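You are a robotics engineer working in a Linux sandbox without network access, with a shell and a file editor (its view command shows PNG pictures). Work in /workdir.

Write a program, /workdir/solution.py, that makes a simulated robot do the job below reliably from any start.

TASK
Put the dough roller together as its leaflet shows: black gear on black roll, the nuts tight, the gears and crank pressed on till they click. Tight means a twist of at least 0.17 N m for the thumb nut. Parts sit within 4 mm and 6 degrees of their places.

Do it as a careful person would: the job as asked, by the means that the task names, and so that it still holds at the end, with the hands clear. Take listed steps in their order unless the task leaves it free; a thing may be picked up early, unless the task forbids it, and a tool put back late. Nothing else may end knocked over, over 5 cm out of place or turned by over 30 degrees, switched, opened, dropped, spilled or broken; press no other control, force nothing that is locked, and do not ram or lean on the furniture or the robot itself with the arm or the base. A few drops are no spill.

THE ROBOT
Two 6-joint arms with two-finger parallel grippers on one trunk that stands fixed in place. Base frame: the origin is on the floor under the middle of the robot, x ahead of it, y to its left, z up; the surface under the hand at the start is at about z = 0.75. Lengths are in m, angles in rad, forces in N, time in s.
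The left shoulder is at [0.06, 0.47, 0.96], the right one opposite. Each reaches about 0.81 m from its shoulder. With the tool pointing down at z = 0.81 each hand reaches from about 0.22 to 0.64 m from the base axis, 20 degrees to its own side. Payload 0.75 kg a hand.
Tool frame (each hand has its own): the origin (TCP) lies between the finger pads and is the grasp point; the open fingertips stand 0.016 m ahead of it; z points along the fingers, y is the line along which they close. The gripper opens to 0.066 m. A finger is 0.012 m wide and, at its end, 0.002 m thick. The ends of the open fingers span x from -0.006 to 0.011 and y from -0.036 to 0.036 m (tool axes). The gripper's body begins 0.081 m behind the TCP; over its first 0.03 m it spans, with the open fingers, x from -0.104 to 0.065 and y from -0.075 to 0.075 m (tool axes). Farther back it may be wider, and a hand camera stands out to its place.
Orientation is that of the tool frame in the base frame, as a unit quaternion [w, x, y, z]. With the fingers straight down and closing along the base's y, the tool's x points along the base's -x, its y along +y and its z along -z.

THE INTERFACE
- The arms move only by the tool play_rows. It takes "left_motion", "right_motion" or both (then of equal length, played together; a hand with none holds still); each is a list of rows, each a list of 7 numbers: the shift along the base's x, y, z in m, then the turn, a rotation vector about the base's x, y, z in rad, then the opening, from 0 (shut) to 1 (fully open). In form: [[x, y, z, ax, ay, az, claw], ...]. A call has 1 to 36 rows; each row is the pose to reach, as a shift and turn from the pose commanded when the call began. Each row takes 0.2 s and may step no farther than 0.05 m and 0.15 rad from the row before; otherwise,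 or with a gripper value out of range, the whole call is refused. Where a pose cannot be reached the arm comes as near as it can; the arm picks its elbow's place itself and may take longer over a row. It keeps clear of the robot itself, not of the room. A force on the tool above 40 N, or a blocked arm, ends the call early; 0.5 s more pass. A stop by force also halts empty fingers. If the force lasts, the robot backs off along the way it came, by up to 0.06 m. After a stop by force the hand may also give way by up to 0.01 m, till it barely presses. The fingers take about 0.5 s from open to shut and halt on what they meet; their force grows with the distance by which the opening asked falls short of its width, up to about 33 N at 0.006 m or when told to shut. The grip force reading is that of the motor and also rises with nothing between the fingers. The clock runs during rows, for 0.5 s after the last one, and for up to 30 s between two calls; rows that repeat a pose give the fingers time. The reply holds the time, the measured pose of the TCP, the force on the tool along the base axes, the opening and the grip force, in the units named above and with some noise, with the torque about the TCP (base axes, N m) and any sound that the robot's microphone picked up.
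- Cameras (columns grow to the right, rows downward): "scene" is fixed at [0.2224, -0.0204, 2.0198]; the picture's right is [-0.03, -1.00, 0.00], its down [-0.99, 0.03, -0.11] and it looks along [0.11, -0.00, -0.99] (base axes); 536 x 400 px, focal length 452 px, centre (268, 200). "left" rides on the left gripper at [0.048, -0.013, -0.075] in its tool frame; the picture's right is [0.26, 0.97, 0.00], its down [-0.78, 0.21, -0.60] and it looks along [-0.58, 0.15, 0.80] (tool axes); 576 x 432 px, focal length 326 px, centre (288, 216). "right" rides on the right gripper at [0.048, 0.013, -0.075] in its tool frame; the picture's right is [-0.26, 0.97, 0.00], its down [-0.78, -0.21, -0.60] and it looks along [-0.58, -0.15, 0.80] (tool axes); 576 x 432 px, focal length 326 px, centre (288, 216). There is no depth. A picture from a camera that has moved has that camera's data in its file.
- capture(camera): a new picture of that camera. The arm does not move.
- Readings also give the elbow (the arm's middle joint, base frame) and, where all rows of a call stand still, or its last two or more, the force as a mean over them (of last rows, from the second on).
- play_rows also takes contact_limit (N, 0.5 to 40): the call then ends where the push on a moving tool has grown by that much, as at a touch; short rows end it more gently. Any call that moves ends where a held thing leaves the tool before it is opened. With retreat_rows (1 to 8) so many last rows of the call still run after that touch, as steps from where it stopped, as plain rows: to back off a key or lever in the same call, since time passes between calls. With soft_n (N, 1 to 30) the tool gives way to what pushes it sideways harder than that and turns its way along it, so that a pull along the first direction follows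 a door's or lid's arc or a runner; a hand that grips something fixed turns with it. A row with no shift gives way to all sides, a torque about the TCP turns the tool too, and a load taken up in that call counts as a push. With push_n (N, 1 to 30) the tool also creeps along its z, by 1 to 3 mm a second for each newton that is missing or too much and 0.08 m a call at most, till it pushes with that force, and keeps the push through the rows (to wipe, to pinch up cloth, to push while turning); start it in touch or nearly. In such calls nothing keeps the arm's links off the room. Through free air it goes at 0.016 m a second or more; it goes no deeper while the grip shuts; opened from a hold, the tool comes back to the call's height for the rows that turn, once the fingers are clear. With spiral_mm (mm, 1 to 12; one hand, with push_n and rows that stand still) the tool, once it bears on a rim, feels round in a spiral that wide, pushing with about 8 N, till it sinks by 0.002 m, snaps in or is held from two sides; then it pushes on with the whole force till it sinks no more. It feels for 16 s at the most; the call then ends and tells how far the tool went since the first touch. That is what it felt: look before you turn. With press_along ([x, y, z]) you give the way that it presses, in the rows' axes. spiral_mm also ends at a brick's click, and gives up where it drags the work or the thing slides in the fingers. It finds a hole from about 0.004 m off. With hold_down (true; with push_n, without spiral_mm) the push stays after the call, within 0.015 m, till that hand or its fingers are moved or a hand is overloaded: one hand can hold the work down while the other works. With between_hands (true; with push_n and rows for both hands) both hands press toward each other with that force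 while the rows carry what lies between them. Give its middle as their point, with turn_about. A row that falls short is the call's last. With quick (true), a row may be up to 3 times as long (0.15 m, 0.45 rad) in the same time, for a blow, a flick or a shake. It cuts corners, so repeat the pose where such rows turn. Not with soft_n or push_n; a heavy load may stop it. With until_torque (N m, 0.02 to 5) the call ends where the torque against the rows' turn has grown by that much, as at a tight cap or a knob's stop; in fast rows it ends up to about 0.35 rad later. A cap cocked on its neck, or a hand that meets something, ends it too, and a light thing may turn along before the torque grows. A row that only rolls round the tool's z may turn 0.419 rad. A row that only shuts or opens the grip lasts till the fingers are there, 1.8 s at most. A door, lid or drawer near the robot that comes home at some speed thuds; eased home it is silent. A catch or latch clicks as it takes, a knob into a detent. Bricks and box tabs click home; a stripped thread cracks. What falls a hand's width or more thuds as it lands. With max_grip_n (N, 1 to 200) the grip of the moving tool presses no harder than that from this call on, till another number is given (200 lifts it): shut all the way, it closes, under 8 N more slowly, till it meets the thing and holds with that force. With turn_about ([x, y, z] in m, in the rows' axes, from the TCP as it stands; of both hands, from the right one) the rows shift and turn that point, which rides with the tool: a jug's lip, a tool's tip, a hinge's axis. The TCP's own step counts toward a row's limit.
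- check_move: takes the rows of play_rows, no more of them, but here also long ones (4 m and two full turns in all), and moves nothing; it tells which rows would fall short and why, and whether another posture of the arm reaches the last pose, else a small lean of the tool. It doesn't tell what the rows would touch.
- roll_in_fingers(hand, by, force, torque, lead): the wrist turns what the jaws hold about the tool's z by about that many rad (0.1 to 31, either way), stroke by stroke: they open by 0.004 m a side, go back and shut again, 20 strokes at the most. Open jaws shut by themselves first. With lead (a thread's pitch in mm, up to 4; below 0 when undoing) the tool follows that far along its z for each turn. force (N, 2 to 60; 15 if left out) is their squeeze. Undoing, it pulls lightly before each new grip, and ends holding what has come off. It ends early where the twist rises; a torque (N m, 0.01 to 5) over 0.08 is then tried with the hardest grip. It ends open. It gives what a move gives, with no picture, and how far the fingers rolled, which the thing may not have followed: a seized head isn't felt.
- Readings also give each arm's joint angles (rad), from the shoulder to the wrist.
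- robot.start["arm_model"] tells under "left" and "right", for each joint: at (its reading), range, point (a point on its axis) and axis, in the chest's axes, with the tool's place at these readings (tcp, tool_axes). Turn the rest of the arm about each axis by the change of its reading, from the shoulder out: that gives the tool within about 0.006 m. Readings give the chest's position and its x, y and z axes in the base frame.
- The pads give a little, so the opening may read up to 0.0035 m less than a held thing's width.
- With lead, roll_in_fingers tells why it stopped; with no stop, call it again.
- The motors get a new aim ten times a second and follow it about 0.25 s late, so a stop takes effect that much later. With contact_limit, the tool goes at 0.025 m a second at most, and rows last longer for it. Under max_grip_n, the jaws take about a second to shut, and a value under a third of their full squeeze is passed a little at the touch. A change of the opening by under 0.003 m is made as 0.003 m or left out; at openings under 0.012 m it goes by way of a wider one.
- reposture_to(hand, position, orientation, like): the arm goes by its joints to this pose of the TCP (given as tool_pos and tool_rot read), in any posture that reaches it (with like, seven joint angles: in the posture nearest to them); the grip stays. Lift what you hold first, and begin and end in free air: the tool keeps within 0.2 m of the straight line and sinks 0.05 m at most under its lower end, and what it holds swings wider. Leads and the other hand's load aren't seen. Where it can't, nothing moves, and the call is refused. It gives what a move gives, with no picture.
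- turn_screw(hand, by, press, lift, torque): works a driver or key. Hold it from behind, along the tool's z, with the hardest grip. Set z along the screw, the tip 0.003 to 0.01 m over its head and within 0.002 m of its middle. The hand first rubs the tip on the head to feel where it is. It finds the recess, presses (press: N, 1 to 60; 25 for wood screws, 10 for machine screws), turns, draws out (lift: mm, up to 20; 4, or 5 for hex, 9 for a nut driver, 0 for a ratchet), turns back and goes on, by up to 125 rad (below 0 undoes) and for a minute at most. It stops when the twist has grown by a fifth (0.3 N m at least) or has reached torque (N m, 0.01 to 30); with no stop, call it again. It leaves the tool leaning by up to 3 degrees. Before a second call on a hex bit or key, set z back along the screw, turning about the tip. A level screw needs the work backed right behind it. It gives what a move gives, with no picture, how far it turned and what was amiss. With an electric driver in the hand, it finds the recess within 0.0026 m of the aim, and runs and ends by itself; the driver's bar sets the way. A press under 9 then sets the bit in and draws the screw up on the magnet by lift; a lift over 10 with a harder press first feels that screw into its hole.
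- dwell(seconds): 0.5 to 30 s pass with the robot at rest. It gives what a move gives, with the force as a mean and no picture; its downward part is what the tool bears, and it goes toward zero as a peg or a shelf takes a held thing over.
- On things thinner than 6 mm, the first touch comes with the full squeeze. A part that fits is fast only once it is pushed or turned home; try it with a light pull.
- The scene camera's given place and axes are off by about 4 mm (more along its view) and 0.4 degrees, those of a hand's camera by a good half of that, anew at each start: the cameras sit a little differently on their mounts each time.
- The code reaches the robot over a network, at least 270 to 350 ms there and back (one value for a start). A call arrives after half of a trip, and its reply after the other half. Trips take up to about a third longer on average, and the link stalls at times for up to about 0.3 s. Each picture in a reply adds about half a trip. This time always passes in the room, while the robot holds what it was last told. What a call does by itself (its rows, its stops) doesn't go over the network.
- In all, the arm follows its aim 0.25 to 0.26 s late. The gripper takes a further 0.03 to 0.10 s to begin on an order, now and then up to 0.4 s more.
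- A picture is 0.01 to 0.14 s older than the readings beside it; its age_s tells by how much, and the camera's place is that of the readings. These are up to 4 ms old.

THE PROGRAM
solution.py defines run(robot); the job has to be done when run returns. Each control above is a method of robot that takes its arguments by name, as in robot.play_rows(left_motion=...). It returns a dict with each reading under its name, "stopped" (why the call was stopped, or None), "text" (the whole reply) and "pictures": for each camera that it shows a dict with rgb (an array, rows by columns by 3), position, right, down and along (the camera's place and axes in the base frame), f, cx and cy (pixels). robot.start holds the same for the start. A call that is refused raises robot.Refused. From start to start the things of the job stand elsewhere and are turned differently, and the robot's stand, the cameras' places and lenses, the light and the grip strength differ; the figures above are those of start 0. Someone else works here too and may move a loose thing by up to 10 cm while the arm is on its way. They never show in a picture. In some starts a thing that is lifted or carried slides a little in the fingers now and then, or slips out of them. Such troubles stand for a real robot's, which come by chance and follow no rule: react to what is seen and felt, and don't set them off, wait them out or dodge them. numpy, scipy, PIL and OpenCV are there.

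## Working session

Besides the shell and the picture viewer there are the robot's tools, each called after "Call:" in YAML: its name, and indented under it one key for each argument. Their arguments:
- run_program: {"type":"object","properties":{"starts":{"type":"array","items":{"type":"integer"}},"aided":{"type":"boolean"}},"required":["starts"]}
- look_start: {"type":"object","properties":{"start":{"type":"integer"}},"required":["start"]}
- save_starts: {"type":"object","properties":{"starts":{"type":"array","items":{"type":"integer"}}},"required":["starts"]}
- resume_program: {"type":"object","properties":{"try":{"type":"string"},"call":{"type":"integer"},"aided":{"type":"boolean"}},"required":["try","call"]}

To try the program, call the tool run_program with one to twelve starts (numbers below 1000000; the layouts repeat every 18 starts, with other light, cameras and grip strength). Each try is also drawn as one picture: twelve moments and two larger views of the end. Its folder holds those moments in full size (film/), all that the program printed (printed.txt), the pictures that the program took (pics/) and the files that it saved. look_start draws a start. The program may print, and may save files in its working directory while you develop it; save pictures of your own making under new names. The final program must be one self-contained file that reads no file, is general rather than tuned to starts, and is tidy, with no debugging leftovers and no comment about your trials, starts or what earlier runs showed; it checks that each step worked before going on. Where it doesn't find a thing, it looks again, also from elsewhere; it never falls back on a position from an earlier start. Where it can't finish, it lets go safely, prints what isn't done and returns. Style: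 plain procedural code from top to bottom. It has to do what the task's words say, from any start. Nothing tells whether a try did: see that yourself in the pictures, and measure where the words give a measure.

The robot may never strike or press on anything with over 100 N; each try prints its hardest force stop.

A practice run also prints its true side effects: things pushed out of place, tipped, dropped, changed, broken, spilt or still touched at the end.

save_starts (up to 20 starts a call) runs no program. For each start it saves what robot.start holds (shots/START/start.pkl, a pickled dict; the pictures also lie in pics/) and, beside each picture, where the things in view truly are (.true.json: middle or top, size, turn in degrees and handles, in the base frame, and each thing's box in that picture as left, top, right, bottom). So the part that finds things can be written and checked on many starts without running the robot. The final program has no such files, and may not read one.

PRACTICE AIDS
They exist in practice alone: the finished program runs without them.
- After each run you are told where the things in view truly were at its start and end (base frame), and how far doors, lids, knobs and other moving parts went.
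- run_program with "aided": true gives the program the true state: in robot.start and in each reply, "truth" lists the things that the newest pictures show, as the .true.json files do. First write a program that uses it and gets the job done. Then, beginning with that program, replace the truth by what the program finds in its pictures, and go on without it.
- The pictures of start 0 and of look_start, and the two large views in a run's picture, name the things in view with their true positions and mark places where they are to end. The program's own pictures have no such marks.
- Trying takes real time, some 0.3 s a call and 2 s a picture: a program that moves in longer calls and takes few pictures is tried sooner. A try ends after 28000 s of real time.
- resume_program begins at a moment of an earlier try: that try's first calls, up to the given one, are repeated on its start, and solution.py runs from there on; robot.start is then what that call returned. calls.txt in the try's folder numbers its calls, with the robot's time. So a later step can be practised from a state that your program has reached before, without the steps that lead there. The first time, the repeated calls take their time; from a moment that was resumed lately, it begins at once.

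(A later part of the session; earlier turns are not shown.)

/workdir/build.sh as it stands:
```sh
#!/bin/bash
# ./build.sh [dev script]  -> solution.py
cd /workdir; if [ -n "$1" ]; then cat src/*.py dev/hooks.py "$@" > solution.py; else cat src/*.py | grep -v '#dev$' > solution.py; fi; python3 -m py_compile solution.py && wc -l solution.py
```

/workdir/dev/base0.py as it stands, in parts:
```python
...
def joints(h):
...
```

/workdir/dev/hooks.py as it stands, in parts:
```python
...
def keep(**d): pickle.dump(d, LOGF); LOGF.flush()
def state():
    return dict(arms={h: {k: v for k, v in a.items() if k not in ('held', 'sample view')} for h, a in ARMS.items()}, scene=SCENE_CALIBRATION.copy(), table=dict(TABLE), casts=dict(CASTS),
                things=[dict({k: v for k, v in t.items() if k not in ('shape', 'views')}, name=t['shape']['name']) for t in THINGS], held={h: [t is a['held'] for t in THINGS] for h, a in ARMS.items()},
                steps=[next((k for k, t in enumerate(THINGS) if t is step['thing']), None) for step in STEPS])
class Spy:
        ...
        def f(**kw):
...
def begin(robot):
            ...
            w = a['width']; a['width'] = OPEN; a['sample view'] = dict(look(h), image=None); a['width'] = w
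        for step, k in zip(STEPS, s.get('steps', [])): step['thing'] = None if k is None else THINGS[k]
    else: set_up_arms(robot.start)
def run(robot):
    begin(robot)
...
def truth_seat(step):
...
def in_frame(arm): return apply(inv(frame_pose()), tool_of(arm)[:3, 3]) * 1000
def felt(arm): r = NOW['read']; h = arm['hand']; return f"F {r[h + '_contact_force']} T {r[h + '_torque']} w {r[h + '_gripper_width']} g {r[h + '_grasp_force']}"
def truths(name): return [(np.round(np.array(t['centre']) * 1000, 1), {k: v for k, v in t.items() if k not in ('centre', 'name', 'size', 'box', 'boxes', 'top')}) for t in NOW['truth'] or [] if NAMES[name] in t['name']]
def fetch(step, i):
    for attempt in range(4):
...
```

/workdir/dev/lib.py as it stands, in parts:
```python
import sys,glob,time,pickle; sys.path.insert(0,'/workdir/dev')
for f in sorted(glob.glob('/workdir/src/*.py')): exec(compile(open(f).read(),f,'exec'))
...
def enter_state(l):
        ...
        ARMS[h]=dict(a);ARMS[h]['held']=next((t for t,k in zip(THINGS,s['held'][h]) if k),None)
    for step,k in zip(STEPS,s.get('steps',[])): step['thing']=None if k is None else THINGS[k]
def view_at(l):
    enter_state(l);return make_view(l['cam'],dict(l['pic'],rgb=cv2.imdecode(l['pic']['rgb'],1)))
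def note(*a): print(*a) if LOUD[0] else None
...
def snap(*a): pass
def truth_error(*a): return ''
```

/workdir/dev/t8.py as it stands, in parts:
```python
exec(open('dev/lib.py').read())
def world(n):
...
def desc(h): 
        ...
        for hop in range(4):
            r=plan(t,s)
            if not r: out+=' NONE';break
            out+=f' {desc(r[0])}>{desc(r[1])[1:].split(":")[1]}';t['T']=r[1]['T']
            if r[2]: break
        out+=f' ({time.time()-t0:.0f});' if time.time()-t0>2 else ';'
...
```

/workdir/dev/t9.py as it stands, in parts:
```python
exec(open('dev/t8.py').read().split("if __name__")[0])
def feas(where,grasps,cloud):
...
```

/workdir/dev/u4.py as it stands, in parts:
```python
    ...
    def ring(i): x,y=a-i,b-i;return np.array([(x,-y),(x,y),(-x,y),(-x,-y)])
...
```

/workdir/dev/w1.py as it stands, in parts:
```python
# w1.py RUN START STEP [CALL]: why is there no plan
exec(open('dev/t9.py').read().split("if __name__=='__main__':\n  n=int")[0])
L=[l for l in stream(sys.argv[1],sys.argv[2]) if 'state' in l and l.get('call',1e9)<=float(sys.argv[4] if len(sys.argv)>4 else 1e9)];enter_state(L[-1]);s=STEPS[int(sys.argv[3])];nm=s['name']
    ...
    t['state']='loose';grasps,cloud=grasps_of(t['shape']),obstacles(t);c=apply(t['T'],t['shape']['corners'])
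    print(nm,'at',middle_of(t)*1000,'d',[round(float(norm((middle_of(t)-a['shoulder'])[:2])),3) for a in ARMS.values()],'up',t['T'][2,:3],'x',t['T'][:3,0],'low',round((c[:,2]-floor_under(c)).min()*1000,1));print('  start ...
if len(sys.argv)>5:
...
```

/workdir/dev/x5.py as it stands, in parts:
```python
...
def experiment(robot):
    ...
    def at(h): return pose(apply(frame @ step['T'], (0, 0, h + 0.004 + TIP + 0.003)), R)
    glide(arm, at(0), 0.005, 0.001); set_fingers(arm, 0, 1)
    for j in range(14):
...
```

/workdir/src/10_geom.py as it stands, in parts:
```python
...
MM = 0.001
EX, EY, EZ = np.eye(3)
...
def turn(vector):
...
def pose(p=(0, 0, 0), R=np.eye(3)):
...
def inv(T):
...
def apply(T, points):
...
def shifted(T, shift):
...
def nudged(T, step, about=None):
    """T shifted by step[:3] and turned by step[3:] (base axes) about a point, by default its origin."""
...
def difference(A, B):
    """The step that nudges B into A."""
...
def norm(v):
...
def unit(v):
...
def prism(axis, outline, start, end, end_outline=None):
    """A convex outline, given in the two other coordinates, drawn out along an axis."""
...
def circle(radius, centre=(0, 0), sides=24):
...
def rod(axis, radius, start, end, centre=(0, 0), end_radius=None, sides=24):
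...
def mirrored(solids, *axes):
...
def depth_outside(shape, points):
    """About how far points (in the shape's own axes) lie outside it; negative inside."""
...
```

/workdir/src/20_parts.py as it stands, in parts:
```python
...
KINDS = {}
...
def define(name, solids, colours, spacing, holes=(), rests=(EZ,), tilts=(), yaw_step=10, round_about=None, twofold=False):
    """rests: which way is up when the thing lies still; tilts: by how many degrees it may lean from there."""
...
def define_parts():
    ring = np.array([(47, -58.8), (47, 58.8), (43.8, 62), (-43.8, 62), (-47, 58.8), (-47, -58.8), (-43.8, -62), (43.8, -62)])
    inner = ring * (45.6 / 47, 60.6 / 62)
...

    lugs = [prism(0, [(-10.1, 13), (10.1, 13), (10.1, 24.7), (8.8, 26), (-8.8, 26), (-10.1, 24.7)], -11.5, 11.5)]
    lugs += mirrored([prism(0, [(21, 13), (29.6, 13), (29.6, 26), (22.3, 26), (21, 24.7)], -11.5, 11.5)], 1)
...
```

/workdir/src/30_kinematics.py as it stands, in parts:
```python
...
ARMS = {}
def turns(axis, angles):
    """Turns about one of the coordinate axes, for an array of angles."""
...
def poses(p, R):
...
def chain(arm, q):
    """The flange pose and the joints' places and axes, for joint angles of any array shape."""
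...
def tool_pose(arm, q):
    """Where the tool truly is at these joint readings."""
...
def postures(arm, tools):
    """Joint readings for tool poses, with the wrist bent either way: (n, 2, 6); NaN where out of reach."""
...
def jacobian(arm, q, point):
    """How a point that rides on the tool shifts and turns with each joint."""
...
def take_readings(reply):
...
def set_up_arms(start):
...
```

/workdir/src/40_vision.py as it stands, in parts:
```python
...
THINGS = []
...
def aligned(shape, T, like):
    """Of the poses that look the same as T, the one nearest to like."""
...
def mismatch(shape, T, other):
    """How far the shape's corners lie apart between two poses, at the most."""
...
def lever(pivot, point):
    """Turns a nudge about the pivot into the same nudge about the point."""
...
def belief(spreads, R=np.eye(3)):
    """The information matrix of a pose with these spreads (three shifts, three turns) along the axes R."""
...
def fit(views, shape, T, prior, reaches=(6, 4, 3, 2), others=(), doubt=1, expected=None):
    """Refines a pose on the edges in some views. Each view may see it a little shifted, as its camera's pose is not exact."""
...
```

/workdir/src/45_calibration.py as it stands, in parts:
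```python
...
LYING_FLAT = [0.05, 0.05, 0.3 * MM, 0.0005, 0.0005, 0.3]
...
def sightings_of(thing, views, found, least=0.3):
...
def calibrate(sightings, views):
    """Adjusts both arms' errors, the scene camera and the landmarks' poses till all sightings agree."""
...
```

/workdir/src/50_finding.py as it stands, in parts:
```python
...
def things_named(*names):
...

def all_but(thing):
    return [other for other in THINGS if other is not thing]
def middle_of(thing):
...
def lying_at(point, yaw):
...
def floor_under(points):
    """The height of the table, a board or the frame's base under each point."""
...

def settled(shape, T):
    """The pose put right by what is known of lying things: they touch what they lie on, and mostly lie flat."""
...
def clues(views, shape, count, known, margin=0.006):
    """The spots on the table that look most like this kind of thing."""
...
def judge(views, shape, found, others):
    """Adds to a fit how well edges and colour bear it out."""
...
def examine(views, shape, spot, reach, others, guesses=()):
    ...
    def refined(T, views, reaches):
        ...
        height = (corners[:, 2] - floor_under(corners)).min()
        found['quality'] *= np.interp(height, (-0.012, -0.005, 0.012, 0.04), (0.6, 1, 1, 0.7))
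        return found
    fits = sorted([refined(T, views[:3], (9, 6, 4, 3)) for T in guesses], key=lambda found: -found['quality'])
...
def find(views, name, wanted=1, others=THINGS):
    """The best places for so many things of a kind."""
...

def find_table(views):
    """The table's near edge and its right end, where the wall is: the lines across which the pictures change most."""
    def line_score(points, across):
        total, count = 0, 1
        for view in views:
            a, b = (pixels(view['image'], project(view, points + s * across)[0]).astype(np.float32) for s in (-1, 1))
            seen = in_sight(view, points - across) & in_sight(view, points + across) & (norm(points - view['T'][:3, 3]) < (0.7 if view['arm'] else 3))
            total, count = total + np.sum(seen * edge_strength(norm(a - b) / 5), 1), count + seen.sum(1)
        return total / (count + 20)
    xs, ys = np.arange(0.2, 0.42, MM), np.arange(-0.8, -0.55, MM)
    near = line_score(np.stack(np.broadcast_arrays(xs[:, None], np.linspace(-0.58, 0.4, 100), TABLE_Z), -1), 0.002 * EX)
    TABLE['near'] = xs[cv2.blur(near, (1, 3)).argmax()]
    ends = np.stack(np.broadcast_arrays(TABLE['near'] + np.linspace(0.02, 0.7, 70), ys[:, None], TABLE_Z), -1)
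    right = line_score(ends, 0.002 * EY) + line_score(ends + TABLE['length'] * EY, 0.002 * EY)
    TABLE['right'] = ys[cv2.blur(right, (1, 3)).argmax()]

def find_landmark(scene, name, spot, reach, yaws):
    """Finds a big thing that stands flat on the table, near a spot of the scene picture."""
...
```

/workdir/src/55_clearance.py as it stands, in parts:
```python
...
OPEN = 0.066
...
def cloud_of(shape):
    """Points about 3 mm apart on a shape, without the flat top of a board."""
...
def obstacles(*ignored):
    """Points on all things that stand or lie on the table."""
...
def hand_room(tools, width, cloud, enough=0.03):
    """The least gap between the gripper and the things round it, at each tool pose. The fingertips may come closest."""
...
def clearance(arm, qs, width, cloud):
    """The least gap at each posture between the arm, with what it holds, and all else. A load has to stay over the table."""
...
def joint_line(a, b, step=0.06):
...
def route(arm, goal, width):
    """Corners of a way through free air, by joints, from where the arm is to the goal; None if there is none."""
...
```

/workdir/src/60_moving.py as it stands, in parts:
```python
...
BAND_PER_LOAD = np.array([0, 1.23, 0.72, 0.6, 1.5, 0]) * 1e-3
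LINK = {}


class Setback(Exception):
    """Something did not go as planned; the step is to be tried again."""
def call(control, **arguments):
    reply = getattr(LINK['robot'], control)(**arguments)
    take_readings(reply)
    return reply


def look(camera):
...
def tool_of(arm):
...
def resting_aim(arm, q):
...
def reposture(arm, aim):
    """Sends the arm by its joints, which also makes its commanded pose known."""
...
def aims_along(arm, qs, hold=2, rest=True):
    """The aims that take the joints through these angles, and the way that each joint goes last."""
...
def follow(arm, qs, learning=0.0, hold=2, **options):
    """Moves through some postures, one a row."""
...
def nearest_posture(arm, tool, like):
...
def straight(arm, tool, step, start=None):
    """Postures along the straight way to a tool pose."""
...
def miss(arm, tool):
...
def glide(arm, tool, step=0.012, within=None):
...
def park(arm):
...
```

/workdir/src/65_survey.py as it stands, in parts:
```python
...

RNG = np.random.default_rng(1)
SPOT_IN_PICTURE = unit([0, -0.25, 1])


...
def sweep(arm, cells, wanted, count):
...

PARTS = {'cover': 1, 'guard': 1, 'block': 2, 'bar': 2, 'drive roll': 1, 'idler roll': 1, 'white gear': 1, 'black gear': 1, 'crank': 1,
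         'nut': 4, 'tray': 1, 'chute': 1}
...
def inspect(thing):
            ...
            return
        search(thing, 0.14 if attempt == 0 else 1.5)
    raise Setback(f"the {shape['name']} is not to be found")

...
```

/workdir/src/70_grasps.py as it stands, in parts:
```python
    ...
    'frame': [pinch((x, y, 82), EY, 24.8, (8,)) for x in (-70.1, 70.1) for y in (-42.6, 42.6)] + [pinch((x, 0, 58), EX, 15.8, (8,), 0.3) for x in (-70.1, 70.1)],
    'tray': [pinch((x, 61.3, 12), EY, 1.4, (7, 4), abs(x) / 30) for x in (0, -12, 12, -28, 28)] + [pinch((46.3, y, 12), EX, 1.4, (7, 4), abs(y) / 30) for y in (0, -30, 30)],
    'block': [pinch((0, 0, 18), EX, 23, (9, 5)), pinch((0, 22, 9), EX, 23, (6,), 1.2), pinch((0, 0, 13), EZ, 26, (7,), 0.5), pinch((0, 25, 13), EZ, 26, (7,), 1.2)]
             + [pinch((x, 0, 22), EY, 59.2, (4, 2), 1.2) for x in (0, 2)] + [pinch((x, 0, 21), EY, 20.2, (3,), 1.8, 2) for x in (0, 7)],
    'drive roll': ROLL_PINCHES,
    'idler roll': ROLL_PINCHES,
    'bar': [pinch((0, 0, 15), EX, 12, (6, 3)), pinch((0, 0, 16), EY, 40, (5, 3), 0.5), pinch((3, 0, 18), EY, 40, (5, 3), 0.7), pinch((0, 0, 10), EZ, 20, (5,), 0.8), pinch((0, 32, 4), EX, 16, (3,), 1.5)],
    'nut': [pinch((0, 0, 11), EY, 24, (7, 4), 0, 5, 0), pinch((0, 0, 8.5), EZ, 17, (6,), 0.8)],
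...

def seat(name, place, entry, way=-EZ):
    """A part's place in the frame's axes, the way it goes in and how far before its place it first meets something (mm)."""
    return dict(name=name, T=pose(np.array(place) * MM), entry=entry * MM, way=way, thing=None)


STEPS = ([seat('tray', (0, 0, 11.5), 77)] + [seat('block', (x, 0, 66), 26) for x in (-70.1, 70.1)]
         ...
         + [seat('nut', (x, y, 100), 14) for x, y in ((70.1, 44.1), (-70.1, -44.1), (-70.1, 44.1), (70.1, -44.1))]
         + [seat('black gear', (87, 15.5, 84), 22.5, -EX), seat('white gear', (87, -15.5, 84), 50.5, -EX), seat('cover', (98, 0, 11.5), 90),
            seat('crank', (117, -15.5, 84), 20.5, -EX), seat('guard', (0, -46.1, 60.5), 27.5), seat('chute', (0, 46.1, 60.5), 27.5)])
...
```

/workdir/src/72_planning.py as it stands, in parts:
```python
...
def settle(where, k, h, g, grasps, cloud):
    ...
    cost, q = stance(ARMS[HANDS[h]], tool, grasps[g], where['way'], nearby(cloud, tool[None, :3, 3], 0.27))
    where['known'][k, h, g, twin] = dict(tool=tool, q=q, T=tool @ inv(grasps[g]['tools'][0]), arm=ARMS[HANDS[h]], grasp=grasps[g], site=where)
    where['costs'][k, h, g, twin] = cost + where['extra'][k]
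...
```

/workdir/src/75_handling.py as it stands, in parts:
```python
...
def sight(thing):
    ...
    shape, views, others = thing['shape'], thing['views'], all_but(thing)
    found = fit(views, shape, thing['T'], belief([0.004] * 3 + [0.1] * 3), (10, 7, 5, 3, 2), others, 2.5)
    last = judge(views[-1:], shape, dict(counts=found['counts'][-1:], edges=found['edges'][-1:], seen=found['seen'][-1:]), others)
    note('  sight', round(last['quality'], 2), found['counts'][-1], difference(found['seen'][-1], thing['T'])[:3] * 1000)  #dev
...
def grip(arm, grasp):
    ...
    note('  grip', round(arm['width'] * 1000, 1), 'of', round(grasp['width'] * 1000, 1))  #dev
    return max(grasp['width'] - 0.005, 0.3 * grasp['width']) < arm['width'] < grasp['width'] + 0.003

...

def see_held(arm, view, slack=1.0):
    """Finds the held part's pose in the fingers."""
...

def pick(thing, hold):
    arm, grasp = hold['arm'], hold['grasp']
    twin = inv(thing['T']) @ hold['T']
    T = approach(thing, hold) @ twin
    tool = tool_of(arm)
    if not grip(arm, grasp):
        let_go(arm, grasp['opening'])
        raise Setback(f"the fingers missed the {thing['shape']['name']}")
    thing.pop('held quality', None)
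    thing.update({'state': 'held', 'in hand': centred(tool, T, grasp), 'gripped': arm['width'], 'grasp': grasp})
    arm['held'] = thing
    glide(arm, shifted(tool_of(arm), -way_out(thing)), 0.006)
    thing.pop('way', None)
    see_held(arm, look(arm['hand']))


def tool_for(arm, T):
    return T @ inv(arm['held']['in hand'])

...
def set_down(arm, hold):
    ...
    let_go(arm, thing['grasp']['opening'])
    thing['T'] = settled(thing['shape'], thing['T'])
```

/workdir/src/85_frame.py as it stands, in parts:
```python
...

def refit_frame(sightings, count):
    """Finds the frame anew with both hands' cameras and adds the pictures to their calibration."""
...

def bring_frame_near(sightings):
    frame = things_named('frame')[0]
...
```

```bash
cd /workdir && git init -q 2>/dev/null; cat > .gitignore <<'E'
runs/
shots/
pics/
start0/
__pycache__/
*.pkl
E
git add -A >/dev/null 2>&1; git commit -qm "before top level" 2>&1 | tail -1
cat > dev/ed.py <<'E'
def sub(f,a,b,n=1):
    p='/workdir/'+(f if '/' in f else [x for x in __import__('glob').glob('src/'+f+'_*.py',root_dir='/workdir')][0]);s=open(p).read()
    assert s.count(a)>=1,('missing',f,a[:60]);assert n==0 or s.count(a)==n,('count',s.count(a),f,a[:60])
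    open(p,'w').write(s.replace(a,b))
def fn(f,name,new):
    import re
    p='/workdir/'+(f if '/' in f else [x for x in __import__('glob').glob('src/'+f+'_*.py',root_dir='/workdir')][0]);s=open(p).read()
    m=re.search(r'^def '+name+r'\(.*?\n(?=\n\n\S|\Z)',s,re.S|re.M);assert m,name
    open(p,'w').write(s[:m.start()]+(new.strip('\n')+'\n' if new.strip() else '')+s[m.end()+(0 if new.strip() else 2):])
E
python3 - <<'E'
import sys;sys.path.insert(0,'dev');from ed import *
fn('10','sheet','')
s=open('src/20_parts.py').read();a=s.index("    ring = np.array([(47, -58.8)");b=s.index("    lugs = [prism(0, [(-10.1")
s=s[:a]+'''    def ring(inset):
        return np.array([(1, -1), (1, 1), (-1, 1), (-1, -1)]) * (47 - inset, 62 - inset)
    walls = [prism(2, np.vstack([ring(3.8)[[k - 1, k]], ring(4.6)[[k, k - 1]]]), 1, 17, np.vstack([ring(0.8)[[k - 1, k]], ring(1.6)[[k, k - 1]]]))
             for k in range(4)]
    rims = mirrored([rod(0, 1, -45, 45, (61, 17), sides=12)], 1) + mirrored([rod(1, 1, -60, 60, (46, 17), sides=12)], 0)
    define('tray', [prism(2, ring(3.8), 0, 1)] + walls + rims, 'steel', 3, tilts=(8, 16), yaw_step=6, twofold=True)

'''+s[b:]
open('src/20_parts.py','w').write(s)
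sub('50',"""        found['quality'] *= np.interp(height, (-0.012, -0.005, 0.012, 0.04), (0.6, 1, 1, 0.7))
""","""        skin = apply(found['T'], shape['skin'][::5])
        shared = [np.mean(depth_outside(other['shape'], apply(inv(other['T']), skin)) < 0.001) for other in others
                  if 'board' not in other['shape']['name'] and other['shape']['name'] != 'frame' and norm(middle_of(other) - spot) < 0.1]
        found['quality'] *= np.interp(height, (-0.012, -0.005, 0.012, 0.04), (0.6, 1, 1, 0.7)) * np.interp(max(shared, default=0), (0.15, 0.4), (1, 0.4))
""")
sub('65',"'drive roll': 1, 'idler roll': 1, 'white gear': 1, 'black gear': 1,","'idler roll': 1, 'drive roll': 1, 'black gear': 1, 'white gear': 1,")
sub('60',"LINK = {}\n","LINK = {}\nSOUNDS = []\n")
sub('60',"""    take_readings(reply)
    return reply
""","""    take_readings(reply)
    SOUNDS.extend(line for line in reply['text'].split('heard:')[1:])
    return reply
""")
fn('60','travel','''
def run_along(arm, corners):
    """Plays a way between postures in rows, with a gentle start and end. Returns whether the arm got there."""
    qs = np.vstack([joint_line(a, b, 0.02)[1:] for a, b in zip([arm['q']] + corners, corners)])
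    tools = chain(arm, np.vstack([arm['q'], qs]))[0]
    lengths = np.maximum.reduce([norm(np.diff(tools[:, :3, 3], axis=0)) / 0.036, np.abs(np.diff(np.vstack([arm['q'], qs]), axis=0)).max(1) / 0.14,
                                 np.linalg.norm(np.diff(tools[:, :3, :3], axis=0), axis=(1, 2)) / 0.18])
    progress = np.cumsum(lengths / np.clip(np.minimum(np.cumsum(lengths), np.cumsum(lengths[::-1])[::-1]) / 2 + 0.3, 0, 1))
    qs = qs[np.unique(np.r_[np.searchsorted(progress, np.arange(1, progress[-1])), len(qs) - 1])]
    stretched = np.abs(qs[:, 4]) < 0.2
    for part in np.split(np.arange(len(qs)), np.flatnonzero(np.diff(stretched)) + 1):
        last = qs[min(part[-1] + stretched[part[0]], len(qs) - 1)]
        if stretched[part[0]]:
            reposture(arm, resting_aim(arm, last))
        else:
            follow(arm, qs[part], hold=1)
        if np.abs(arm['q'] - last).max() > 0.06:
            return False
    return True


def travel(arm, goal):
    """Takes the arm through free air to a posture: in rows or, where they fall short, by its joints."""
    arm['trim'] *= 0.7
    for in_rows in (True, False):
        corners = route(arm, goal, max(arm['width'], arm['claw'] * OPEN))
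        if corners is None:
            raise Setback('no free way')
        if in_rows and run_along(arm, corners):
            return
    for a, b in zip([arm['q']] + corners, corners):
        for q in joint_line(a, b, 0.5)[1:]:
            reposture(arm, resting_aim(arm, q))


def spin(arm, angle, **options):
    """Rolls the tool about its own z with the last joint alone."""
    if arm['aim'] is None:
        reposture(arm, resting_aim(arm, arm['q']))
    axis = chain(arm, arm['aim'])[0][:3, 2]
    rows = [[0, 0, 0] + (axis * a).tolist() + [arm['claw']] for a in np.linspace(0, angle, int(abs(angle) / 0.41) + 2)[1:]]
    reply = call('play_rows', **{arm['hand'] + '_motion': rows}, **options)
    arm['aim'] = None if reply['stopped'] or 'short' in reply['text'] else arm['aim'] + np.eye(6)[5] * angle * arm['side']
    return reply
''')
fn('60','set_fingers','''
def set_fingers(arm, width, rows=1, **options):
    arm['claw'] = float(np.clip(width / OPEN, 0, 1))
    return play({arm['hand']: [resting_aim(arm, arm['q']) if arm['aim'] is None else arm['aim']] * rows}, **options)
''')
sub('70',"""    'tray': [pinch((x, 61.3, 12), EY, 1.4, (7, 4), abs(x) / 30) for x in (0, -12, 12, -28, 28)] + [pinch((46.3, y, 12), EX, 1.4, (7, 4), abs(y) / 30) for y in (0, -30, 30)],
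""","""    'tray': [pinch((x, 59.9, 12), across_x(-12.5), 2, (7, 4), abs(x) / 30) for x in (0, -12, 12, -28, 28)]
            + [pinch((44.9, y, 12), across_x(-12.5)[[1, 0, 2]], 2, (7, 4), abs(y) / 30) for y in (0, -30, 30)],
""")
sub('70',""" + [pinch((x, 0, 21), EY, 20.2, (3,), 1.8, 2) for x in (0, 7)]""","")
sub('70',"pinch((0, 0, 15), EX, 12, (6, 3))","pinch((0, 0, 15), EX, 12, (4.8, 2.5))")
fn('70','seat','''
def seat(name, place, entry, way=-EZ):
    """A part's place in the frame's axes, the way it goes in and how far before its place it first meets something (mm)."""
    return dict(name=name, T=pose(np.array(place) * MM), entry=entry * MM, way=way, thing=None, done=False)
''')
sub('70',"seat('cover', (98, 0, 11.5), 90)","seat('cover', (98.6, 0, 11.5), 106)")
sub('72',"grasp=grasps[g], site=where)","grasp=grasps[g], place=k)")
fn('72','seat_site','''
def seat_site(steps, grasps):
    """Some seats for one kind of part as a goal. The crank may go on turned about its shaft; a nut needs the tool along its stud."""
    step, places = steps[0], frame_pose() @ np.array([step['T'] for step in steps])
    way = frame_pose()[:3, :3] @ step['way']
    if step['name'] == 'crank':
        angles = np.radians(np.arange(-120, 121, 15))
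        return site(places @ poses(np.zeros(3), turns(0, angles)), way * (step['entry'] + 0.015), grasps, 0.5 * np.abs(angles))
    goal = site(places, way * (step['entry'] + 0.015), grasps)
    if step['name'] == 'nut':
        askew = np.array([grasp['tools'][0][2, 2] > -0.99 for grasp in grasps])
        goal['costs'][:, :, askew] = goal['least'][:, :, askew] = np.inf
    return goal
''')
fn('72','plan','''
def plan(thing, steps, ignored=()):
    """The first carry toward one of some seats: the holds at its start and end, and the step if the end is that step's seat."""
    grasps, cloud = grasps_of(thing['shape']), obstacles(thing, *ignored)
    start, goal = site(thing['T'], way_out(thing), grasps), seat_site(steps, grasps)
    cost, holds = cheapest_way(start, None, goal, grasps, cloud)
    if cost > HOP_COST + 1.5:
        cost, holds = cheapest_way(start, staging(thing['shape'], grasps, cloud), goal, grasps, cloud)
    if not holds:
        return dict(cost=np.inf)
    return dict(cost=cost, start=holds[0], end=holds[1], step=steps[holds[1]['place'] % len(steps)] if len(holds) == 2 else None)
''')
sub('50',"def settled(shape, T):","""def lies_flat(shape, T):
    along = None if shape['round_about'] is None else T[2, :3] @ shape['round_about']
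    return np.max(shape['rests'] @ T[2, :3]) > 0.99999 or (along is not None and abs(along) < 0.002)


def settled(shape, T):""")
sub('75',"""    found = fit(views, shape, thing['T'], belief([0.004] * 3 + [0.1] * 3), (10, 7, 5, 3, 2), others, 2.5)
""","""    lean = 0.004 if lies_flat(shape, thing['T']) else 0.05
    found = fit(views, shape, thing['T'], belief([0.004] * 3 + [lean, lean, 0.1]), (10, 7, 5, 3, 2), others, 1.8)
""")
sub('75',"grasp['width'] + 0.003","grasp['width'] + 0.004")
fn('75','see_held','''
def check_grip(arm):
    """Notices if the fingers have lost what they held."""
    thing = arm['held']
    if thing and arm['width'] < max(thing['gripped'] - 0.0045, 0.4 * thing['gripped']):
        T = tool_of(arm) @ thing['in hand']
        corners = apply(T, thing['shape']['corners'])
        thing.update(state='loose', views=[], T=shifted(T, -EZ * (corners[:, 2] - floor_under(corners)).min()))
        thing['grasp']['cost'] += 1
        arm['held'] = None
        raise Setback(f"the {thing['shape']['name']} has slipped out of the fingers")


def see_held(arm, view):
    """Finds the held part's pose in the fingers. It is taken to lie as it was gripped unless the picture clearly says otherwise."""
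    check_grip(arm)
    thing, tool = arm['held'], tool_pose(arm, view['joints'][arm['hand']])
    shape, expected, pad = thing['shape'], tool @ thing['as gripped'], apply(tool, (0, 0, 0.01))
    L = lever(expected[:3, 3], pad)

    def fitted(guess, spreads, reaches):
        prior = L.T @ belief(spreads, tool[:3, :3]) @ L
        return judge([view], shape, fit([view], shape, guess, prior, reaches, (), 0.05, guess), ())
    found = fitted(expected, [0.001, 0.0003, 0.001, 0.005, 0.006, 0.005], (9, 6, 4, 3, 2))
    spins = (0,) if found['quality'] > 0.9 * thing.get('held quality', 0.62) else (0, 0.1, -0.1, 0.25, -0.25)
    slid = max([fitted(nudged(expected, np.r_[0, 0, 0, spin * tool[:3, 1]], pad), [0.002, 0.0004, 0.002, 0.04, 0.06, 0.03], (16, 11, 7, 4, 3, 2))
                for spin in spins], key=lambda f: f['quality'])
    note('  held', round(found['quality'], 2), round(slid['quality'], 2), found['counts'], len(spins), *[difference(inv(tool) @ aligned(shape, f['T'], expected), thing['as gripped']) * [1000, 1000, 1000, 57, 57, 57] for f in (found, slid)], round(arm['width'] * 1000, 1))  #dev
    if slid['quality'] > max(found['quality'] + 0.04, 0.3):
        found = slid
        thing['as gripped'] = inv(tool) @ aligned(shape, slid['T'], expected)
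    snap('held', [view], shape, found['seen'])  #dev
    if found['quality'] > 0.25:
        thing.update({'in hand': inv(tool) @ aligned(shape, found['T'], expected), 'held quality': found['quality']})
    thing['T'] = tool @ thing['in hand']
''')
fn('75','pick','''
def pick(thing, hold):
    arm, grasp = hold['arm'], hold['grasp']
    twin = inv(thing['T']) @ hold['T']
    T = approach(thing, hold) @ twin
    tool = tool_of(arm)
    if not grip(arm, grasp):
        grasp['cost'] += 0.5
        let_go(arm, grasp['opening'])
        raise Setback(f"the fingers missed the {thing['shape']['name']}")
    thing.pop('held quality', None)
    thing.update({'state': 'held', 'gripped': arm['width'], 'grasp': grasp, 'taken from': hold})
    thing['in hand'] = thing['as gripped'] = centred(tool, T, grasp)
    arm['held'] = thing
    glide(arm, shifted(tool_of(arm), -way_out(thing)), 0.006)
    thing.pop('way', None)
    see_held(arm, look(arm['hand']))
''')
sub('75',"""    thing['T'] = settled(thing['shape'], thing['T'])
""","""    thing['T'] = settled(thing['shape'], thing['T'])


def put_down(arm):
    \"\"\"Frees the hand: stands the part on a free spot as it is held now, or else puts it back.\"\"\"
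    thing = arm['held']
    grasps, cloud = [dict(thing['grasp'], tools=twins_of(thing['shape']) @ inv(thing['in hand']))], obstacles()
    where, h, hold = staging(thing['shape'], grasps, cloud), HANDS.index(arm['hand']), None
    while not hold and where['least'][:, h].min(initial=np.inf) < np.inf:
        hold = settle(where, where['least'][:, h, 0].argmin(), h, 0, grasps, cloud)
    set_down(arm, hold or thing['taken from'])
""")
E
cat > src/80_fitting.py <<'E'


# ---------------------------------------------------------------- putting parts into their seats

GIVE = np.array([6.4, 3.5, 2.2, 14, 7.4, 75]) * 1e-3
NUT_TWIST = 0.3
WRIST_END = 2.7
PRESSED = ('black gear', 'white gear', 'crank')


def move_frame(T):
    """The frame has been shifted, and with it all that is mounted on it."""
    frame = things_named('frame')[0]
    shift = lying_at(T[:3, 3], np.arctan2(T[1, 0], T[0, 0])) @ inv(lying_at(frame['T'][:3, 3], np.arctan2(frame['T'][1, 0], frame['T'][0, 0])))
    for thing in [frame] + [step['thing'] for step in STEPS if step['thing']]:
        thing['T'] = shift @ thing['T']


def fit_frame(views):
    """The frame in some views: where it is believed to be or, if that fits clearly better, shifted."""
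    frame = things_named('frame')[0]
    fits = [fit(views, frame['shape'], frame['T'], belief([spread, spread, 0.0003, 0.001, 0.001, 5 * spread]), reaches, all_but(frame), 2)
            for spread, reaches in ((0.001, (10, 7, 5, 3, 2)), (0.008, (26, 18, 12, 8, 5, 3, 2)))]
    steady, moved = (found['edges'] @ found['counts'] / (found['counts'].sum() + 20) for found in fits)
    found = fits[int(moved > steady + 0.03)]
    note('  frame', round(steady, 2), round(moved, 2), found['counts'], difference(found['seen'][-1], frame['T']) * [1000, 1000, 1000, 57, 57, 57])  #dev
    snap('frame', views, frame['shape'], found['seen'], all_but(frame))  #dev
    if max(steady, moved) < 0.27 and found['counts'].sum() > 120:
        frame['lost'] = True
        raise Setback('the frame is not where it was')
    if max(steady, moved) > 0.45 and found['counts'].sum() > 120 and mismatch(frame['shape'], fits[1]['T'], frame['T']) > 0.005:
        move_frame(fits[1]['T'])
    return found


def frame_seen(view):
    """The frame's pose as this view shows it, which takes the arm's remaining error out."""
    found = fit_frame([view])
    return found['seen'][0] if found['edges'][0] > 0.25 and found['counts'][0] > 30 else frame_pose()


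def leading_point(shape, T, way):
    """The middle of the side of a part that goes in first."""
    corners = apply(T, shape['corners'])
    return T[:3, 3] + way * np.max((corners - T[:3, 3]) @ way)


def push(arm, tool, way, step=0.002):
    """Moves the tool toward a pose that may lie beyond a contact. Returns how far it stays short of it along the way."""
    follow(arm, straight(arm, tool, step))
    return (tool[:3, 3] - tool_of(arm)[:3, 3]) @ way


def left_to_go(arm, T, way):
    return (T[:3, 3] - (tool_of(arm) @ arm['held']['in hand'])[:3, 3]) @ way


def seat_seen(arm, place, step):
    """Looks at the held part and the frame. Returns the pose of the seat (place, in the frame's axes) and the way in."""
    view = look(arm['hand'])
    see_held(arm, view)
    frame = frame_seen(view)
    return frame @ place, frame[:3, :3] @ step['way']


def hover(arm, place, step, height, within=0.4 * MM):
    """Lines the held part up with its seat, at a height before it."""
    shape = arm['held']['shape']
    for _ in range(3):
        T, way = seat_seen(arm, place, step)
        tool = tool_for(arm, shifted(T, -way * height))
        far = miss(arm, tool)
        if far > 0.003:
            glide(arm, tool, 0.006)
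        line_up(arm, tool, leading_point(shape, shifted(T, -way * height), way), way, min(shape['radius'], 0.05), within)
        if far < 15 * within:
            break
    return T, way


def come_before(arm, hold, place, step):
    """Carries the held part to where it is still clear of the frame, and lines it up there."""
    T, way, cloud = frame_pose() @ place, frame_pose()[:3, :3] @ step['way'], obstacles()
    if hand_room(tool_for(arm, T)[None], arm['held']['grasp']['opening'], cloud)[0] < -0.0015:
        raise Setback(f"the {step['name']} has turned too far in the fingers")
    height = step['entry'] + 0.013
    q = nearest_posture(arm, tool_for(arm, shifted(T, -way * height)), hold['q'])
    while clearance(arm, q, arm['width'], cloud)[0] < 0.009 and height < step['entry'] + 0.05:
        if not np.any(np.abs(postures(arm, tool_for(arm, shifted(T, -way * (height + 0.005))))[0] - q).max(1) < 0.5):
            break
        height += 0.005
        q = nearest_posture(arm, tool_for(arm, shifted(T, -way * height)), q)
    travel(arm, q)
    if height > step['entry'] + 0.014:
        hover(arm, place, step, height, 0.8 * MM)


def enter(arm, place, step, entry):
    """Starts the held part into its seat, feeling round the place if it meets something. Returns the seat's pose and the way in."""
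    across = np.eye(3)[np.abs(step['way']) < 0.5]
    for offset in np.array([(0, 0), (0, 0), (1, 0), (-1, 0), (0, 1), (0, -1), (1.3, 1.3), (-1.3, -1.3), (1.3, -1.3), (-1.3, 1.3)]) @ across * MM:
        T, way = hover(arm, shifted(place, offset), step, entry + 0.003)
        tool = tool_for(arm, shifted(T, -way * (entry - 0.006)))
        short = push(arm, tool, way)
        note('  entry', offset * 1000, round(short * 1000, 1), difference(tool_of(arm), tool)[:3] * 1000)  #dev
        if short < 0.003:
            return T, way
        glide(arm, shifted(tool_of(arm), -way * 0.005), 0.004)
    raise Setback(f"the {step['name']} does not go in")


def slide_in(arm, T, way, end):
    """Slides the held part on till it is so far from its seat (below 0: bears on it). Returns how far it is from its seat then."""
    for depth in list(np.arange(left_to_go(arm, T, way) - 0.018, max(end, 0) + 0.004, -0.018)) + [0.002] * (end < 0) + [end]:
        short = push(arm, tool_for(arm, shifted(T, -way * depth)), way, 0.003)
        note('  slide', round(depth * 1000), round(short * 1000, 1))  #dev
        if short + depth > 0.003 and short > 0.003:
            short = push(arm, tool_for(arm, shifted(T, -way * (depth + short - 0.012))), way, 0.003)
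            note('  harder', round(short * 1000, 1))  #dev
            if short > 0.009:
                break
    return left_to_go(arm, T, way)


def lower_in(arm, place, step, started):
    """Puts a loosely fitting part into its seat. The cover passes the nuts and gears a little aside and is then started anew."""
    stages = {'cover': [(step['entry'], 2.2 * MM, 0.021), (0.0145, 0, -0.004)]}.get(step['name'], [(step['entry'], 0, -0.004)])
    for entry, aside, end in [(0.005, 0, -0.004)] if started else stages:
        for attempt in range(3):
            T, way = enter(arm, shifted(place, aside * EX), step, entry)
            left = slide_in(arm, T, way, end)
            if left < max(end, 0) + 0.0035 or (attempt == 2 and left < 0.008):
                break
            note('  jammed', round(left * 1000, 1))  #dev
            glide(arm, tool_for(arm, shifted(T, -way * (entry + 0.004))), 0.005)
        else:
            raise Setback(f"the {step['name']} jams")
    return True


def press_on(arm, place, step, started):
    """Presses a gear or the crank along its shaft till it snaps home. The joints are aimed so that the push is straight."""
    T, way = seat_seen(arm, place, step) if started else enter(arm, place, step, step['entry'])
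    SOUNDS.clear()
    force, left = 0, left_to_go(arm, T, way)
    for _ in range(40):
        stride = 0.008 if left > 0.012 else 0.003
        aims = aims_along(arm, straight(arm, tool_for(arm, shifted(T, -way * (left - stride))), 0.002))[0]
        play({arm['hand']: aims + GIVE * (way @ jacobian(arm, arm['q'], T[:3, 3] - way * left)[:3]) * force})
        check_grip(arm)
        gone, left = left - left_to_go(arm, T, way), left_to_go(arm, T, way)
        note('  press', force, 'left', round(left * 1000, 1), felt(arm), difference(tool_of(arm), tool_for(arm, shifted(T, -way * left))) * [1000, 1000, 1000, 57, 57, 57])  #dev
        if any('snap' in sound or 'click' in sound for sound in SOUNDS):
            return True
        if force > 42 or left < -0.012:
            break
        force = force + 4 if gone < 0.4 * stride else max(force - 2 * (gone > stride), 0)
    return False


def tighten(arm):
    """Turns on in small steps with the full grip. Returns whether the twist rose to what a tight nut takes."""
    set_fingers(arm, 0, max_grip_n=200)
    twist = 0
    for turned in range(16):
        reply = spin(arm, 0.06 if twist < 0.18 else 0.03)
        twist = -np.array(reply[arm['hand'] + '_torque']) @ tool_of(arm)[:3, 2]
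        note('   twist', round(twist, 2), round(arm['q'][5], 3))  #dev
        if twist > NUT_TWIST:
            return True
        if turned > 3 and twist < 0.11:
            break
    return False


def screw_on(arm, place, step, started):
    """Runs a nut down its stud with strokes of the wrist and tightens it."""
    T, way = seat_seen(arm, place, step) if started else enter(arm, place, step, step['entry'])
    left = left_to_go(arm, T, way) if started else slide_in(arm, T, way, 0.003)
    tip_height, turned = (T[:3, 3] - tool_for(arm, T)[:3, 3]) @ way, 0
    for _ in range(14):
        set_fingers(arm, 0, max_grip_n=15)
        check_grip(arm)
        before = arm['q'][5] * arm['side']
        stopped = spin(arm, max(WRIST_END - 0.6 - before, 0.01), until_torque=0.12)['stopped']
        turned += arm['q'][5] * arm['side'] - before
        note('  stroke', round(turned, 1), bool(stopped), in_frame(arm), felt(arm))  #dev
        if (stopped or turned > 36 or started) and tighten(arm):
            return True
        set_fingers(arm, arm['held']['grasp']['opening'], max_grip_n=200)
        spin(arm, -WRIST_END - arm['q'][5] * arm['side'])
        left = max(min(left, 0.006 - turned / (2 * np.pi) * MM), 0)
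        R = tool_of(arm)[:3, :3]
        tool = pose(T[:3, 3] - way * (tip_height + left / 2), turn(np.cross(R[:, 2], way)) @ R)
        if miss(arm, tool) > 0.0015:
            glide(arm, tool, 0.004, 0.0012)
    return False


def check_seat(arm, thing, step):
    """Measures how a part sits in the frame. Returns its offset from its place: a shift and a turn in the frame's axes."""
    shape, others = thing['shape'], all_but(thing)
    views = [look(arm['hand'])]
    views += close_views(arm, marks_of(thing), 1, others, views)
    anchors = fit_frame(views)
    for view, seen, edges, count in zip(views, anchors['seen'], anchors['edges'], anchors['counts']):
        if edges > 0.25 and count > 30:
            view['T'] = frame_pose() @ inv(seen) @ view['T']
    home = aligned(shape, frame_pose() @ step['T'], thing['T'])

    def fitted(T, spreads, reaches):
        return judge(views, shape, fit(views, shape, T, belief(spreads), reaches, others, 0.5), others)
    seated = fitted(home, [0.002, 0.002, 0.0005, 0.005, 0.005, 0.02], (5, 4, 3, 2))
    free = max([fitted(T, [0.004] * 3 + [0.08] * 3, (12, 8, 6, 4, 3, 2)) for T in (home, thing['T'])], key=lambda f: f['quality'])
    found = free if free['quality'] > seated['quality'] + 0.04 else seated
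    thing.update(T=aligned(shape, found['T'], home), views=views)
    offset = difference(inv(frame_pose()) @ thing['T'], inv(frame_pose()) @ home)
    note('  seat', round(seated['quality'], 2), round(free['quality'], 2), found['counts'], offset * [1000, 1000, 1000, 57, 57, 57], 'truth', truth_seat(step))  #dev
    snap('seat', views, shape, found['seen'], others)  #dev
    return offset if found['quality'] > 0.25 else np.ones(6)
E
cat > src/90_job.py <<'E'


# ---------------------------------------------------------------- the job

def loose_things():
    return [thing for thing in THINGS if thing['state'] == 'loose']


def easiest_part(steps):
    """The part to fetch next for one of these seats; one that was left half in comes first."""
    name = steps[0]['name']
    for step in steps:
        if step['thing']:
            return step['thing']
    if not any(thing['state'] == 'loose' for thing in things_named(name)):
        take_stock(look_round(), 0.3)
    things = [thing for thing in things_named(name) if thing['state'] == 'loose']
    if not things:
        raise Setback(f'no {name} is to be seen')
    return things[0] if len(things) == 1 else min(things, key=lambda thing: min(plan(thing, steps)['cost'], 30) + thing.get('setbacks', 0))


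def make_room(thing, steps):
    """Moves aside a loose part that keeps the hand from this one or from its seat."""
    spots = np.array([middle_of(thing)] + [(frame_pose() @ step['T'])[:3, 3] for step in steps])
    others = sorted([other for other in loose_things() if other is not thing], key=lambda other: norm(spots - middle_of(other)).min())[:4]
    for ignored in [[other] for other in others] + [others[:count] for count in range(2, len(others) + 1)]:
        if plan(thing, steps, ignored)['cost'] < np.inf:
            return put_aside(ignored[-1], (spots[:, None] + np.c_[circle(0.06), np.zeros(24)]).reshape(-1, 3))
    raise Setback(f"no way to bring the {thing['shape']['name']} to its seat")


def is_seated(step, offset):
    if step['name'] == 'crank':
        offset = offset * (1, 1, 1, 0, 1, 1)
    along = np.abs(step['way'])
    play = 0.003 if step['name'] in PRESSED or 'roll' in step['name'] else 0
    return abs(offset[2]) < 0.0028 and norm((offset[:2] * (1, 1)) - np.clip(offset[:2], -play, play) * (1, 0)) < 0.0028 and norm(offset[3:]) < 0.07


def work_on(steps):
    """One carry toward filling one of some seats for the same kind of part."""
    thing = easiest_part(steps)
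    started = thing.pop('started', False)
    if started:
        steps = [step for step in steps if step['thing'] is thing]
    else:
        inspect(thing)
    thing['setbacks'] = thing.get('setbacks', 0) + 1
    way = plan(thing, steps)
    note('PLAN', steps[0]['name'], round(float(way['cost']), 1), *(way['cost'] < np.inf and (way['start']['arm']['hand'], way['start']['grasp']['point'] * 1000, way['start']['tool'][:3, 2], way['end']['tool'][:3, 2], way['step'] and way['step']['T'][:2, 3] * 1000) or ()))  #dev
    if way['cost'] == np.inf:
        return make_room(thing, steps)
    arm, step = way['start']['arm'], way['step']
    pick(thing, way['start'])
    for other in steps:
        other['thing'] = None
    if not step:
        thing['setbacks'] -= 2
        return set_down(arm, way['end'])
    place = inv(frame_pose()) @ way['end']['T']
    keep(cam='state', state=state(), call=NOW['calls'], tag='picked')  #dev
    if not started:
        come_before(arm, way['end'], place, step)
    thing['way'] = frame_pose()[:3, :3] @ step['way'] * (step['entry'] + 0.015)
    home = (press_on if step['name'] in PRESSED else screw_on if step['name'] == 'nut' else lower_in)(arm, place, step, started)
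    let_go(arm, thing['grasp']['opening'])
    step['thing'] = thing
    offset = check_seat(arm, thing, step)
    if home and is_seated(step, offset):
        step['done'], thing['state'] = True, 'fixed'
    elif step['name'] == 'tray' and norm(offset[:3]) < 0.015:
        thing.update(started=True, way=-0.008 * EZ)
    elif step['name'] in PRESSED + ('nut',) and norm(np.cross(offset[:3], step['way'])) < 0.004 and -offset[:3] @ step['way'] < step['entry'] - 0.003:
        thing.update(started=True, way=thing['way'] * 0.001)
    note('STEP', step['name'], 'done' if step['done'] else 'NOT DONE')  #dev
    keep(cam='state', state=state(), call=NOW['calls'], tag=step['name'])  #dev


def withdraw(arm):
    """Takes a hand out of a tight spot: a held part back along its way in, an empty hand back along its fingers."""
    thing = arm['held']
    if thing and 'way' in thing:
        way, cloud = thing.pop('way'), obstacles()
        for _ in range(int(norm(way) / 0.015) + 3):
            if clearance(arm, arm['q'], arm['width'], cloud)[0] > 0.006:
                break
            glide(arm, shifted(tool_of(arm), -unit(way) * 0.015), 0.005)
    elif not thing and (arm['claw'] == 0 or clearance(arm, arm['q'], arm['width'], obstacles())[0] < 0.004):
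        let_go(arm, max(arm['width'] + 0.008, 0.02))


def recover():
    """After a setback: frees both hands and, if need be, finds the frame again."""
    for arm in ARMS.values():
        for remedy in (check_grip, withdraw, lambda arm: arm['held'] and put_down(arm)):
            try:
                remedy(arm)
            except Setback as setback:
                note('RECOVERY SETBACK', setback)  #dev
    if things_named('frame')[0].pop('lost', False):
        find_frame_again()


def keep_trying(task, finished, attempts):
    for _ in range(attempts):
        if finished():
            break
        try:
            if any(arm['held'] for arm in ARMS.values()) or things_named('frame')[0].get('lost'):
                recover()
            else:
                task()
        except Setback as setback:
            note('SETBACK', setback)  #dev
            recover()
    return finished()


def assemble():
    for name in dict.fromkeys(step['name'] for step in STEPS):
        steps = [step for step in STEPS if step['name'] == name]
        if not keep_trying(lambda: work_on([step for step in steps if not step['done']]), lambda: all(step['done'] for step in steps), 6 + 6 * len(steps)):
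            return


def get_ready():
    views = survey()
    if take_stock(views, 0.45):
        take_stock(views + look_round(), 0.3)
    keep(cam='state', state=state(), call=NOW['calls'], tag='surveyed')  #dev
    keep_trying(bring_frame_near, lambda: norm(working_place()[:3, 3] - frame_pose()[:3, 3]) < 0.009, 5)
    keep(cam='state', state=state(), call=NOW['calls'], tag='ready')  #dev


def run(robot):
    LINK['robot'] = robot
    set_up_arms(robot.start)
    get_ready()
    assemble()
    for arm in ARMS.values():
        park(arm)
    missing = [step['name'] for step in STEPS if not step['done']]
    print('Not done: ' + ', '.join(missing) if missing else 'The dough roller is put together.')
E
python3 - <<'E'
import sys;sys.path.insert(0,'dev');from ed import *
sub('65',"""    find_table(views)
    return views, sightings
""","""    find_table(views)
    SIGHTINGS.extend(sightings)
    return views


def look_round(centre=None, radius=0.0):
    \"\"\"New pictures of the whole table, or of what lies within a radius of a spot.\"\"\"
    cells = table_cells()
    cells = cells if centre is None else cells[norm(cells - centre) < radius]
    wanted, views = np.ones(len(cells)), []
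    for arm in ARMS.values() if centre is None else [nearer_arm(centre)]:
        arm['claw'] = 1.0
        views += sweep(arm, cells, wanted, 6 if centre is None else 4) if len(cells) else []
    return views
""")
sub('65',"RNG = np.random.default_rng(1)\n","RNG = np.random.default_rng(1)\nSIGHTINGS = []\n")
sub('65',"        search(thing, 0.14 if attempt == 0 else 1.5)\n","        search(thing, look_round(middle_of(thing), 0.14) if attempt == 0 else look_round())\n")
fn('65','search','''
def search(thing, views):
    """Looks for a part that is no longer where it was."""
    for found in find(views, thing['shape']['name'], 1, all_but(thing)):
        note('search', thing['shape']['name'], round(found['quality'], 2), truth_error(thing['shape'], found['T']))  #dev
        if found['quality'] > 0.3:
            thing['T'] = settled(thing['shape'], found['T'])
            thing.pop('way', None)
''')
fn('85','refit_frame','''
def refit_frame():
    """Measures the frame anew with both hands' cameras and adds the pictures to their calibration."""
    frame, views = things_named('frame')[0], []
    for arm in ARMS.values():
        views += close_views(arm, apply(frame['T'], STUDS * (1, 1, 0.6)), 3, ())
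    for reaches in ((16, 12, 8, 6, 4, 3), (4, 3, 2)):
        found = fit(views, frame['shape'], frame['T'], belief(LYING_FLAT), reaches, all_but(frame), 3)
        move_frame(found['T'])
        new = sightings_of(frame, views, found)
        calibrate(SIGHTINGS + new, views)
    note('frame refit', found['edges'], np.array([s['misfit'] for s in new]), truth_error(frame['shape'], frame['T']))  #dev
    SIGHTINGS.extend(new)


def forget_frame():
    """What was seen of the frame so far still calibrates the arms, but no longer tells where the frame is."""
    frame = things_named('frame')[0]
    before = dict(frame)
    SIGHTINGS[:] = [dict(s, thing=before) if s['thing'] is frame else s for s in SIGHTINGS]


def find_frame_again():
    for arm in ARMS.values():
        park(arm)
    forget_frame()
    scene = look('scene')
    move_frame(find_landmark(scene, 'frame', clues([scene], KINDS['frame'], 1, (), 0.07)[0], 0.06, 44)['T'])
    THINGS.pop()
    refit_frame()
''')
fn('85','bring_frame_near','''
def bring_frame_near():
    place = working_place()
    corridor = corridor_to(place)
    for thing in loose_things():
        if cKDTree(corridor[:, :2]).query(apply(thing['T'], cloud_of(thing['shape']))[:, :2])[0].min() < 0.012:
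            put_aside(thing, np.vstack([corridor + shift for shift in (0.03 * EY, -0.03 * EY, -0.08 * EX)]))
    holds = frame_holds(place)
    forget_frame()
    drag(holds, place)
    refit_frame()
''')
sub('90','''def loose_things():
    return [thing for thing in THINGS if thing['state'] == 'loose']


''','')
sub('50','def all_but(thing):','''def loose_things():
    return [thing for thing in THINGS if thing['state'] == 'loose']


def all_but(thing):''')
fn('90','is_seated','''
def is_seated(step, offset):
    """Whether a part is in its place. The rolls have some end play, which the gears and the crank share."""
    play = 0.003 * (step['name'] in PRESSED or 'roll' in step['name'])
    shift = offset[:3] - np.clip(offset[0], -play, play) * EX
    return norm(shift) < 0.0028 and norm(offset[3:] * (step['name'] != 'crank', 1, 1)) < 0.07
''')
sub('dev/hooks.py',"steps=[next((k for k, t in enumerate(THINGS) if t is step['thing']), None) for step in STEPS])","steps=[next((k for k, t in enumerate(THINGS) if t is step['thing']), None) for step in STEPS], done=[step['done'] for step in STEPS])")
sub('dev/hooks.py',"if k not in ('shape', 'views')}","if k not in ('shape', 'views', 'taken from')}")
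sub('dev/hooks.py',"""step['thing'] = None if k is None else THINGS[k]
""","""step['thing'] = None if k is None else THINGS[k]
        for step, k in zip(STEPS, s.get('done', [])): step['done'] = k
""")
sub('dev/lib.py',"""step['thing']=None if k is None else THINGS[k]
""","""step['thing']=None if k is None else THINGS[k]
    for step,k in zip(STEPS,s.get('done',[])): step['done']=k
""")
s=open('dev/hooks.py').read();s=s[:s.index('def fetch(')];open('dev/hooks.py','w').write(s)
sub('dev/t8.py',"""            if not r: out+=' NONE';break
            out+=f' {desc(r[0])}>{desc(r[1])[1:].split(":")[1]}';t['T']=r[1]['T']
            if r[2]: break""","""            if r['cost']==np.inf: out+=' NONE';break
            out+=f' {desc(r["start"])}>{desc(r["end"])[1:].split(":")[1]}';t['T']=r['end']['T']
            if r['step']: break""")
sub('dev/t8.py',"r=plan(t,s)","r=plan(t,[s])");sub('dev/t9.py',"seat_site(s,","seat_site([s],");sub('dev/w1.py',"seat_site(s,","seat_site([s],")
E
cat > dev/full.py <<'E'
def experiment(robot):
    if 'BLOB' not in globals(): get_ready()
    assemble()
    for arm in ARMS.values(): park(arm)
    print('not done', [step['name'] for step in STEPS if not step['done']], round(NOW['clock']))
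E
./build.sh dev/full.py && grep -n "torque" runs/017_start9/trace.txt | head -3; grep -n "creep" runs/017_start9/trace.txt | sed -n '1p;7p;10p' | cut -c1-200; python3 dev/t8.py 0 2 2>&1 | cut -c1-600
```

```text
bash: line 281: git: command not found
2538 solution.py
3:[605 1418s cpu2 p5]    creep F [2.6, 1.4, 2.5] T [-0.07, 0.15, 0.0] w 0.0229 g 32.8 -2.676 -2.673
9:[611 1425s cpu2 p5]    creep F [1.8, -2.0, 1.1] T [-0.06, 0.01, 0.26] w 0.022 g 33.0 -2.515 -2.493
12:[614 1429s cpu2 p5]    creep F [3.2, -0.7, 0.2] T [-0.01, 0.1, 0.53] w 0.0223 g 33.0 -2.358 -2.313
0 near 0.242 [448.58  41.48] [401.9    1.48] -91.0 [[-70.0, 43.0, 82.0, np.float64(0.0)], [70.0, -43.0, 82.0, np.float64(0.0)]] ['block', 'nut', 'tray'] 1.7
 tray r1:19>19; block r0:45>45; block r0:45>45; idler l0:0>15; drive l0:14>61; bar r0:45>45; bar r1:14>30; nut r0:0>0; nut r0:15>15 l0:0>0; nut r0:0>0 l0:0>0; nut r0:0>0; black r0:32>52; white r0:46>60; cover r8:0>0 r0:45>45; crank r16:45>60; guard NONE (7); chute l4:28>45;
2 near 0.243 [464.34  48.28] [402.76   3.28] -90.0 [[-70.0, 43.0, 82.0, np.float64(0.0)], [70.0, -43.0, 82.0, np.float64(0.0)]] ['block', 'nut'] 1.7
 tray r2:8>13; block r0:44>45; block r0:0>0; idler l0:9>15; drive l0:8>60; bar r1:30>30; bar r0:0>0; nut r0:0>0; nut r0:0>0 l0:0>0; nut r0:15>15 l0:0>0; nut r0:0>0; black r0:30>52; white r0:45>69; cover r0:0>0; crank r16:45>60; guard NONE (6); chute l1:30>0;
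```

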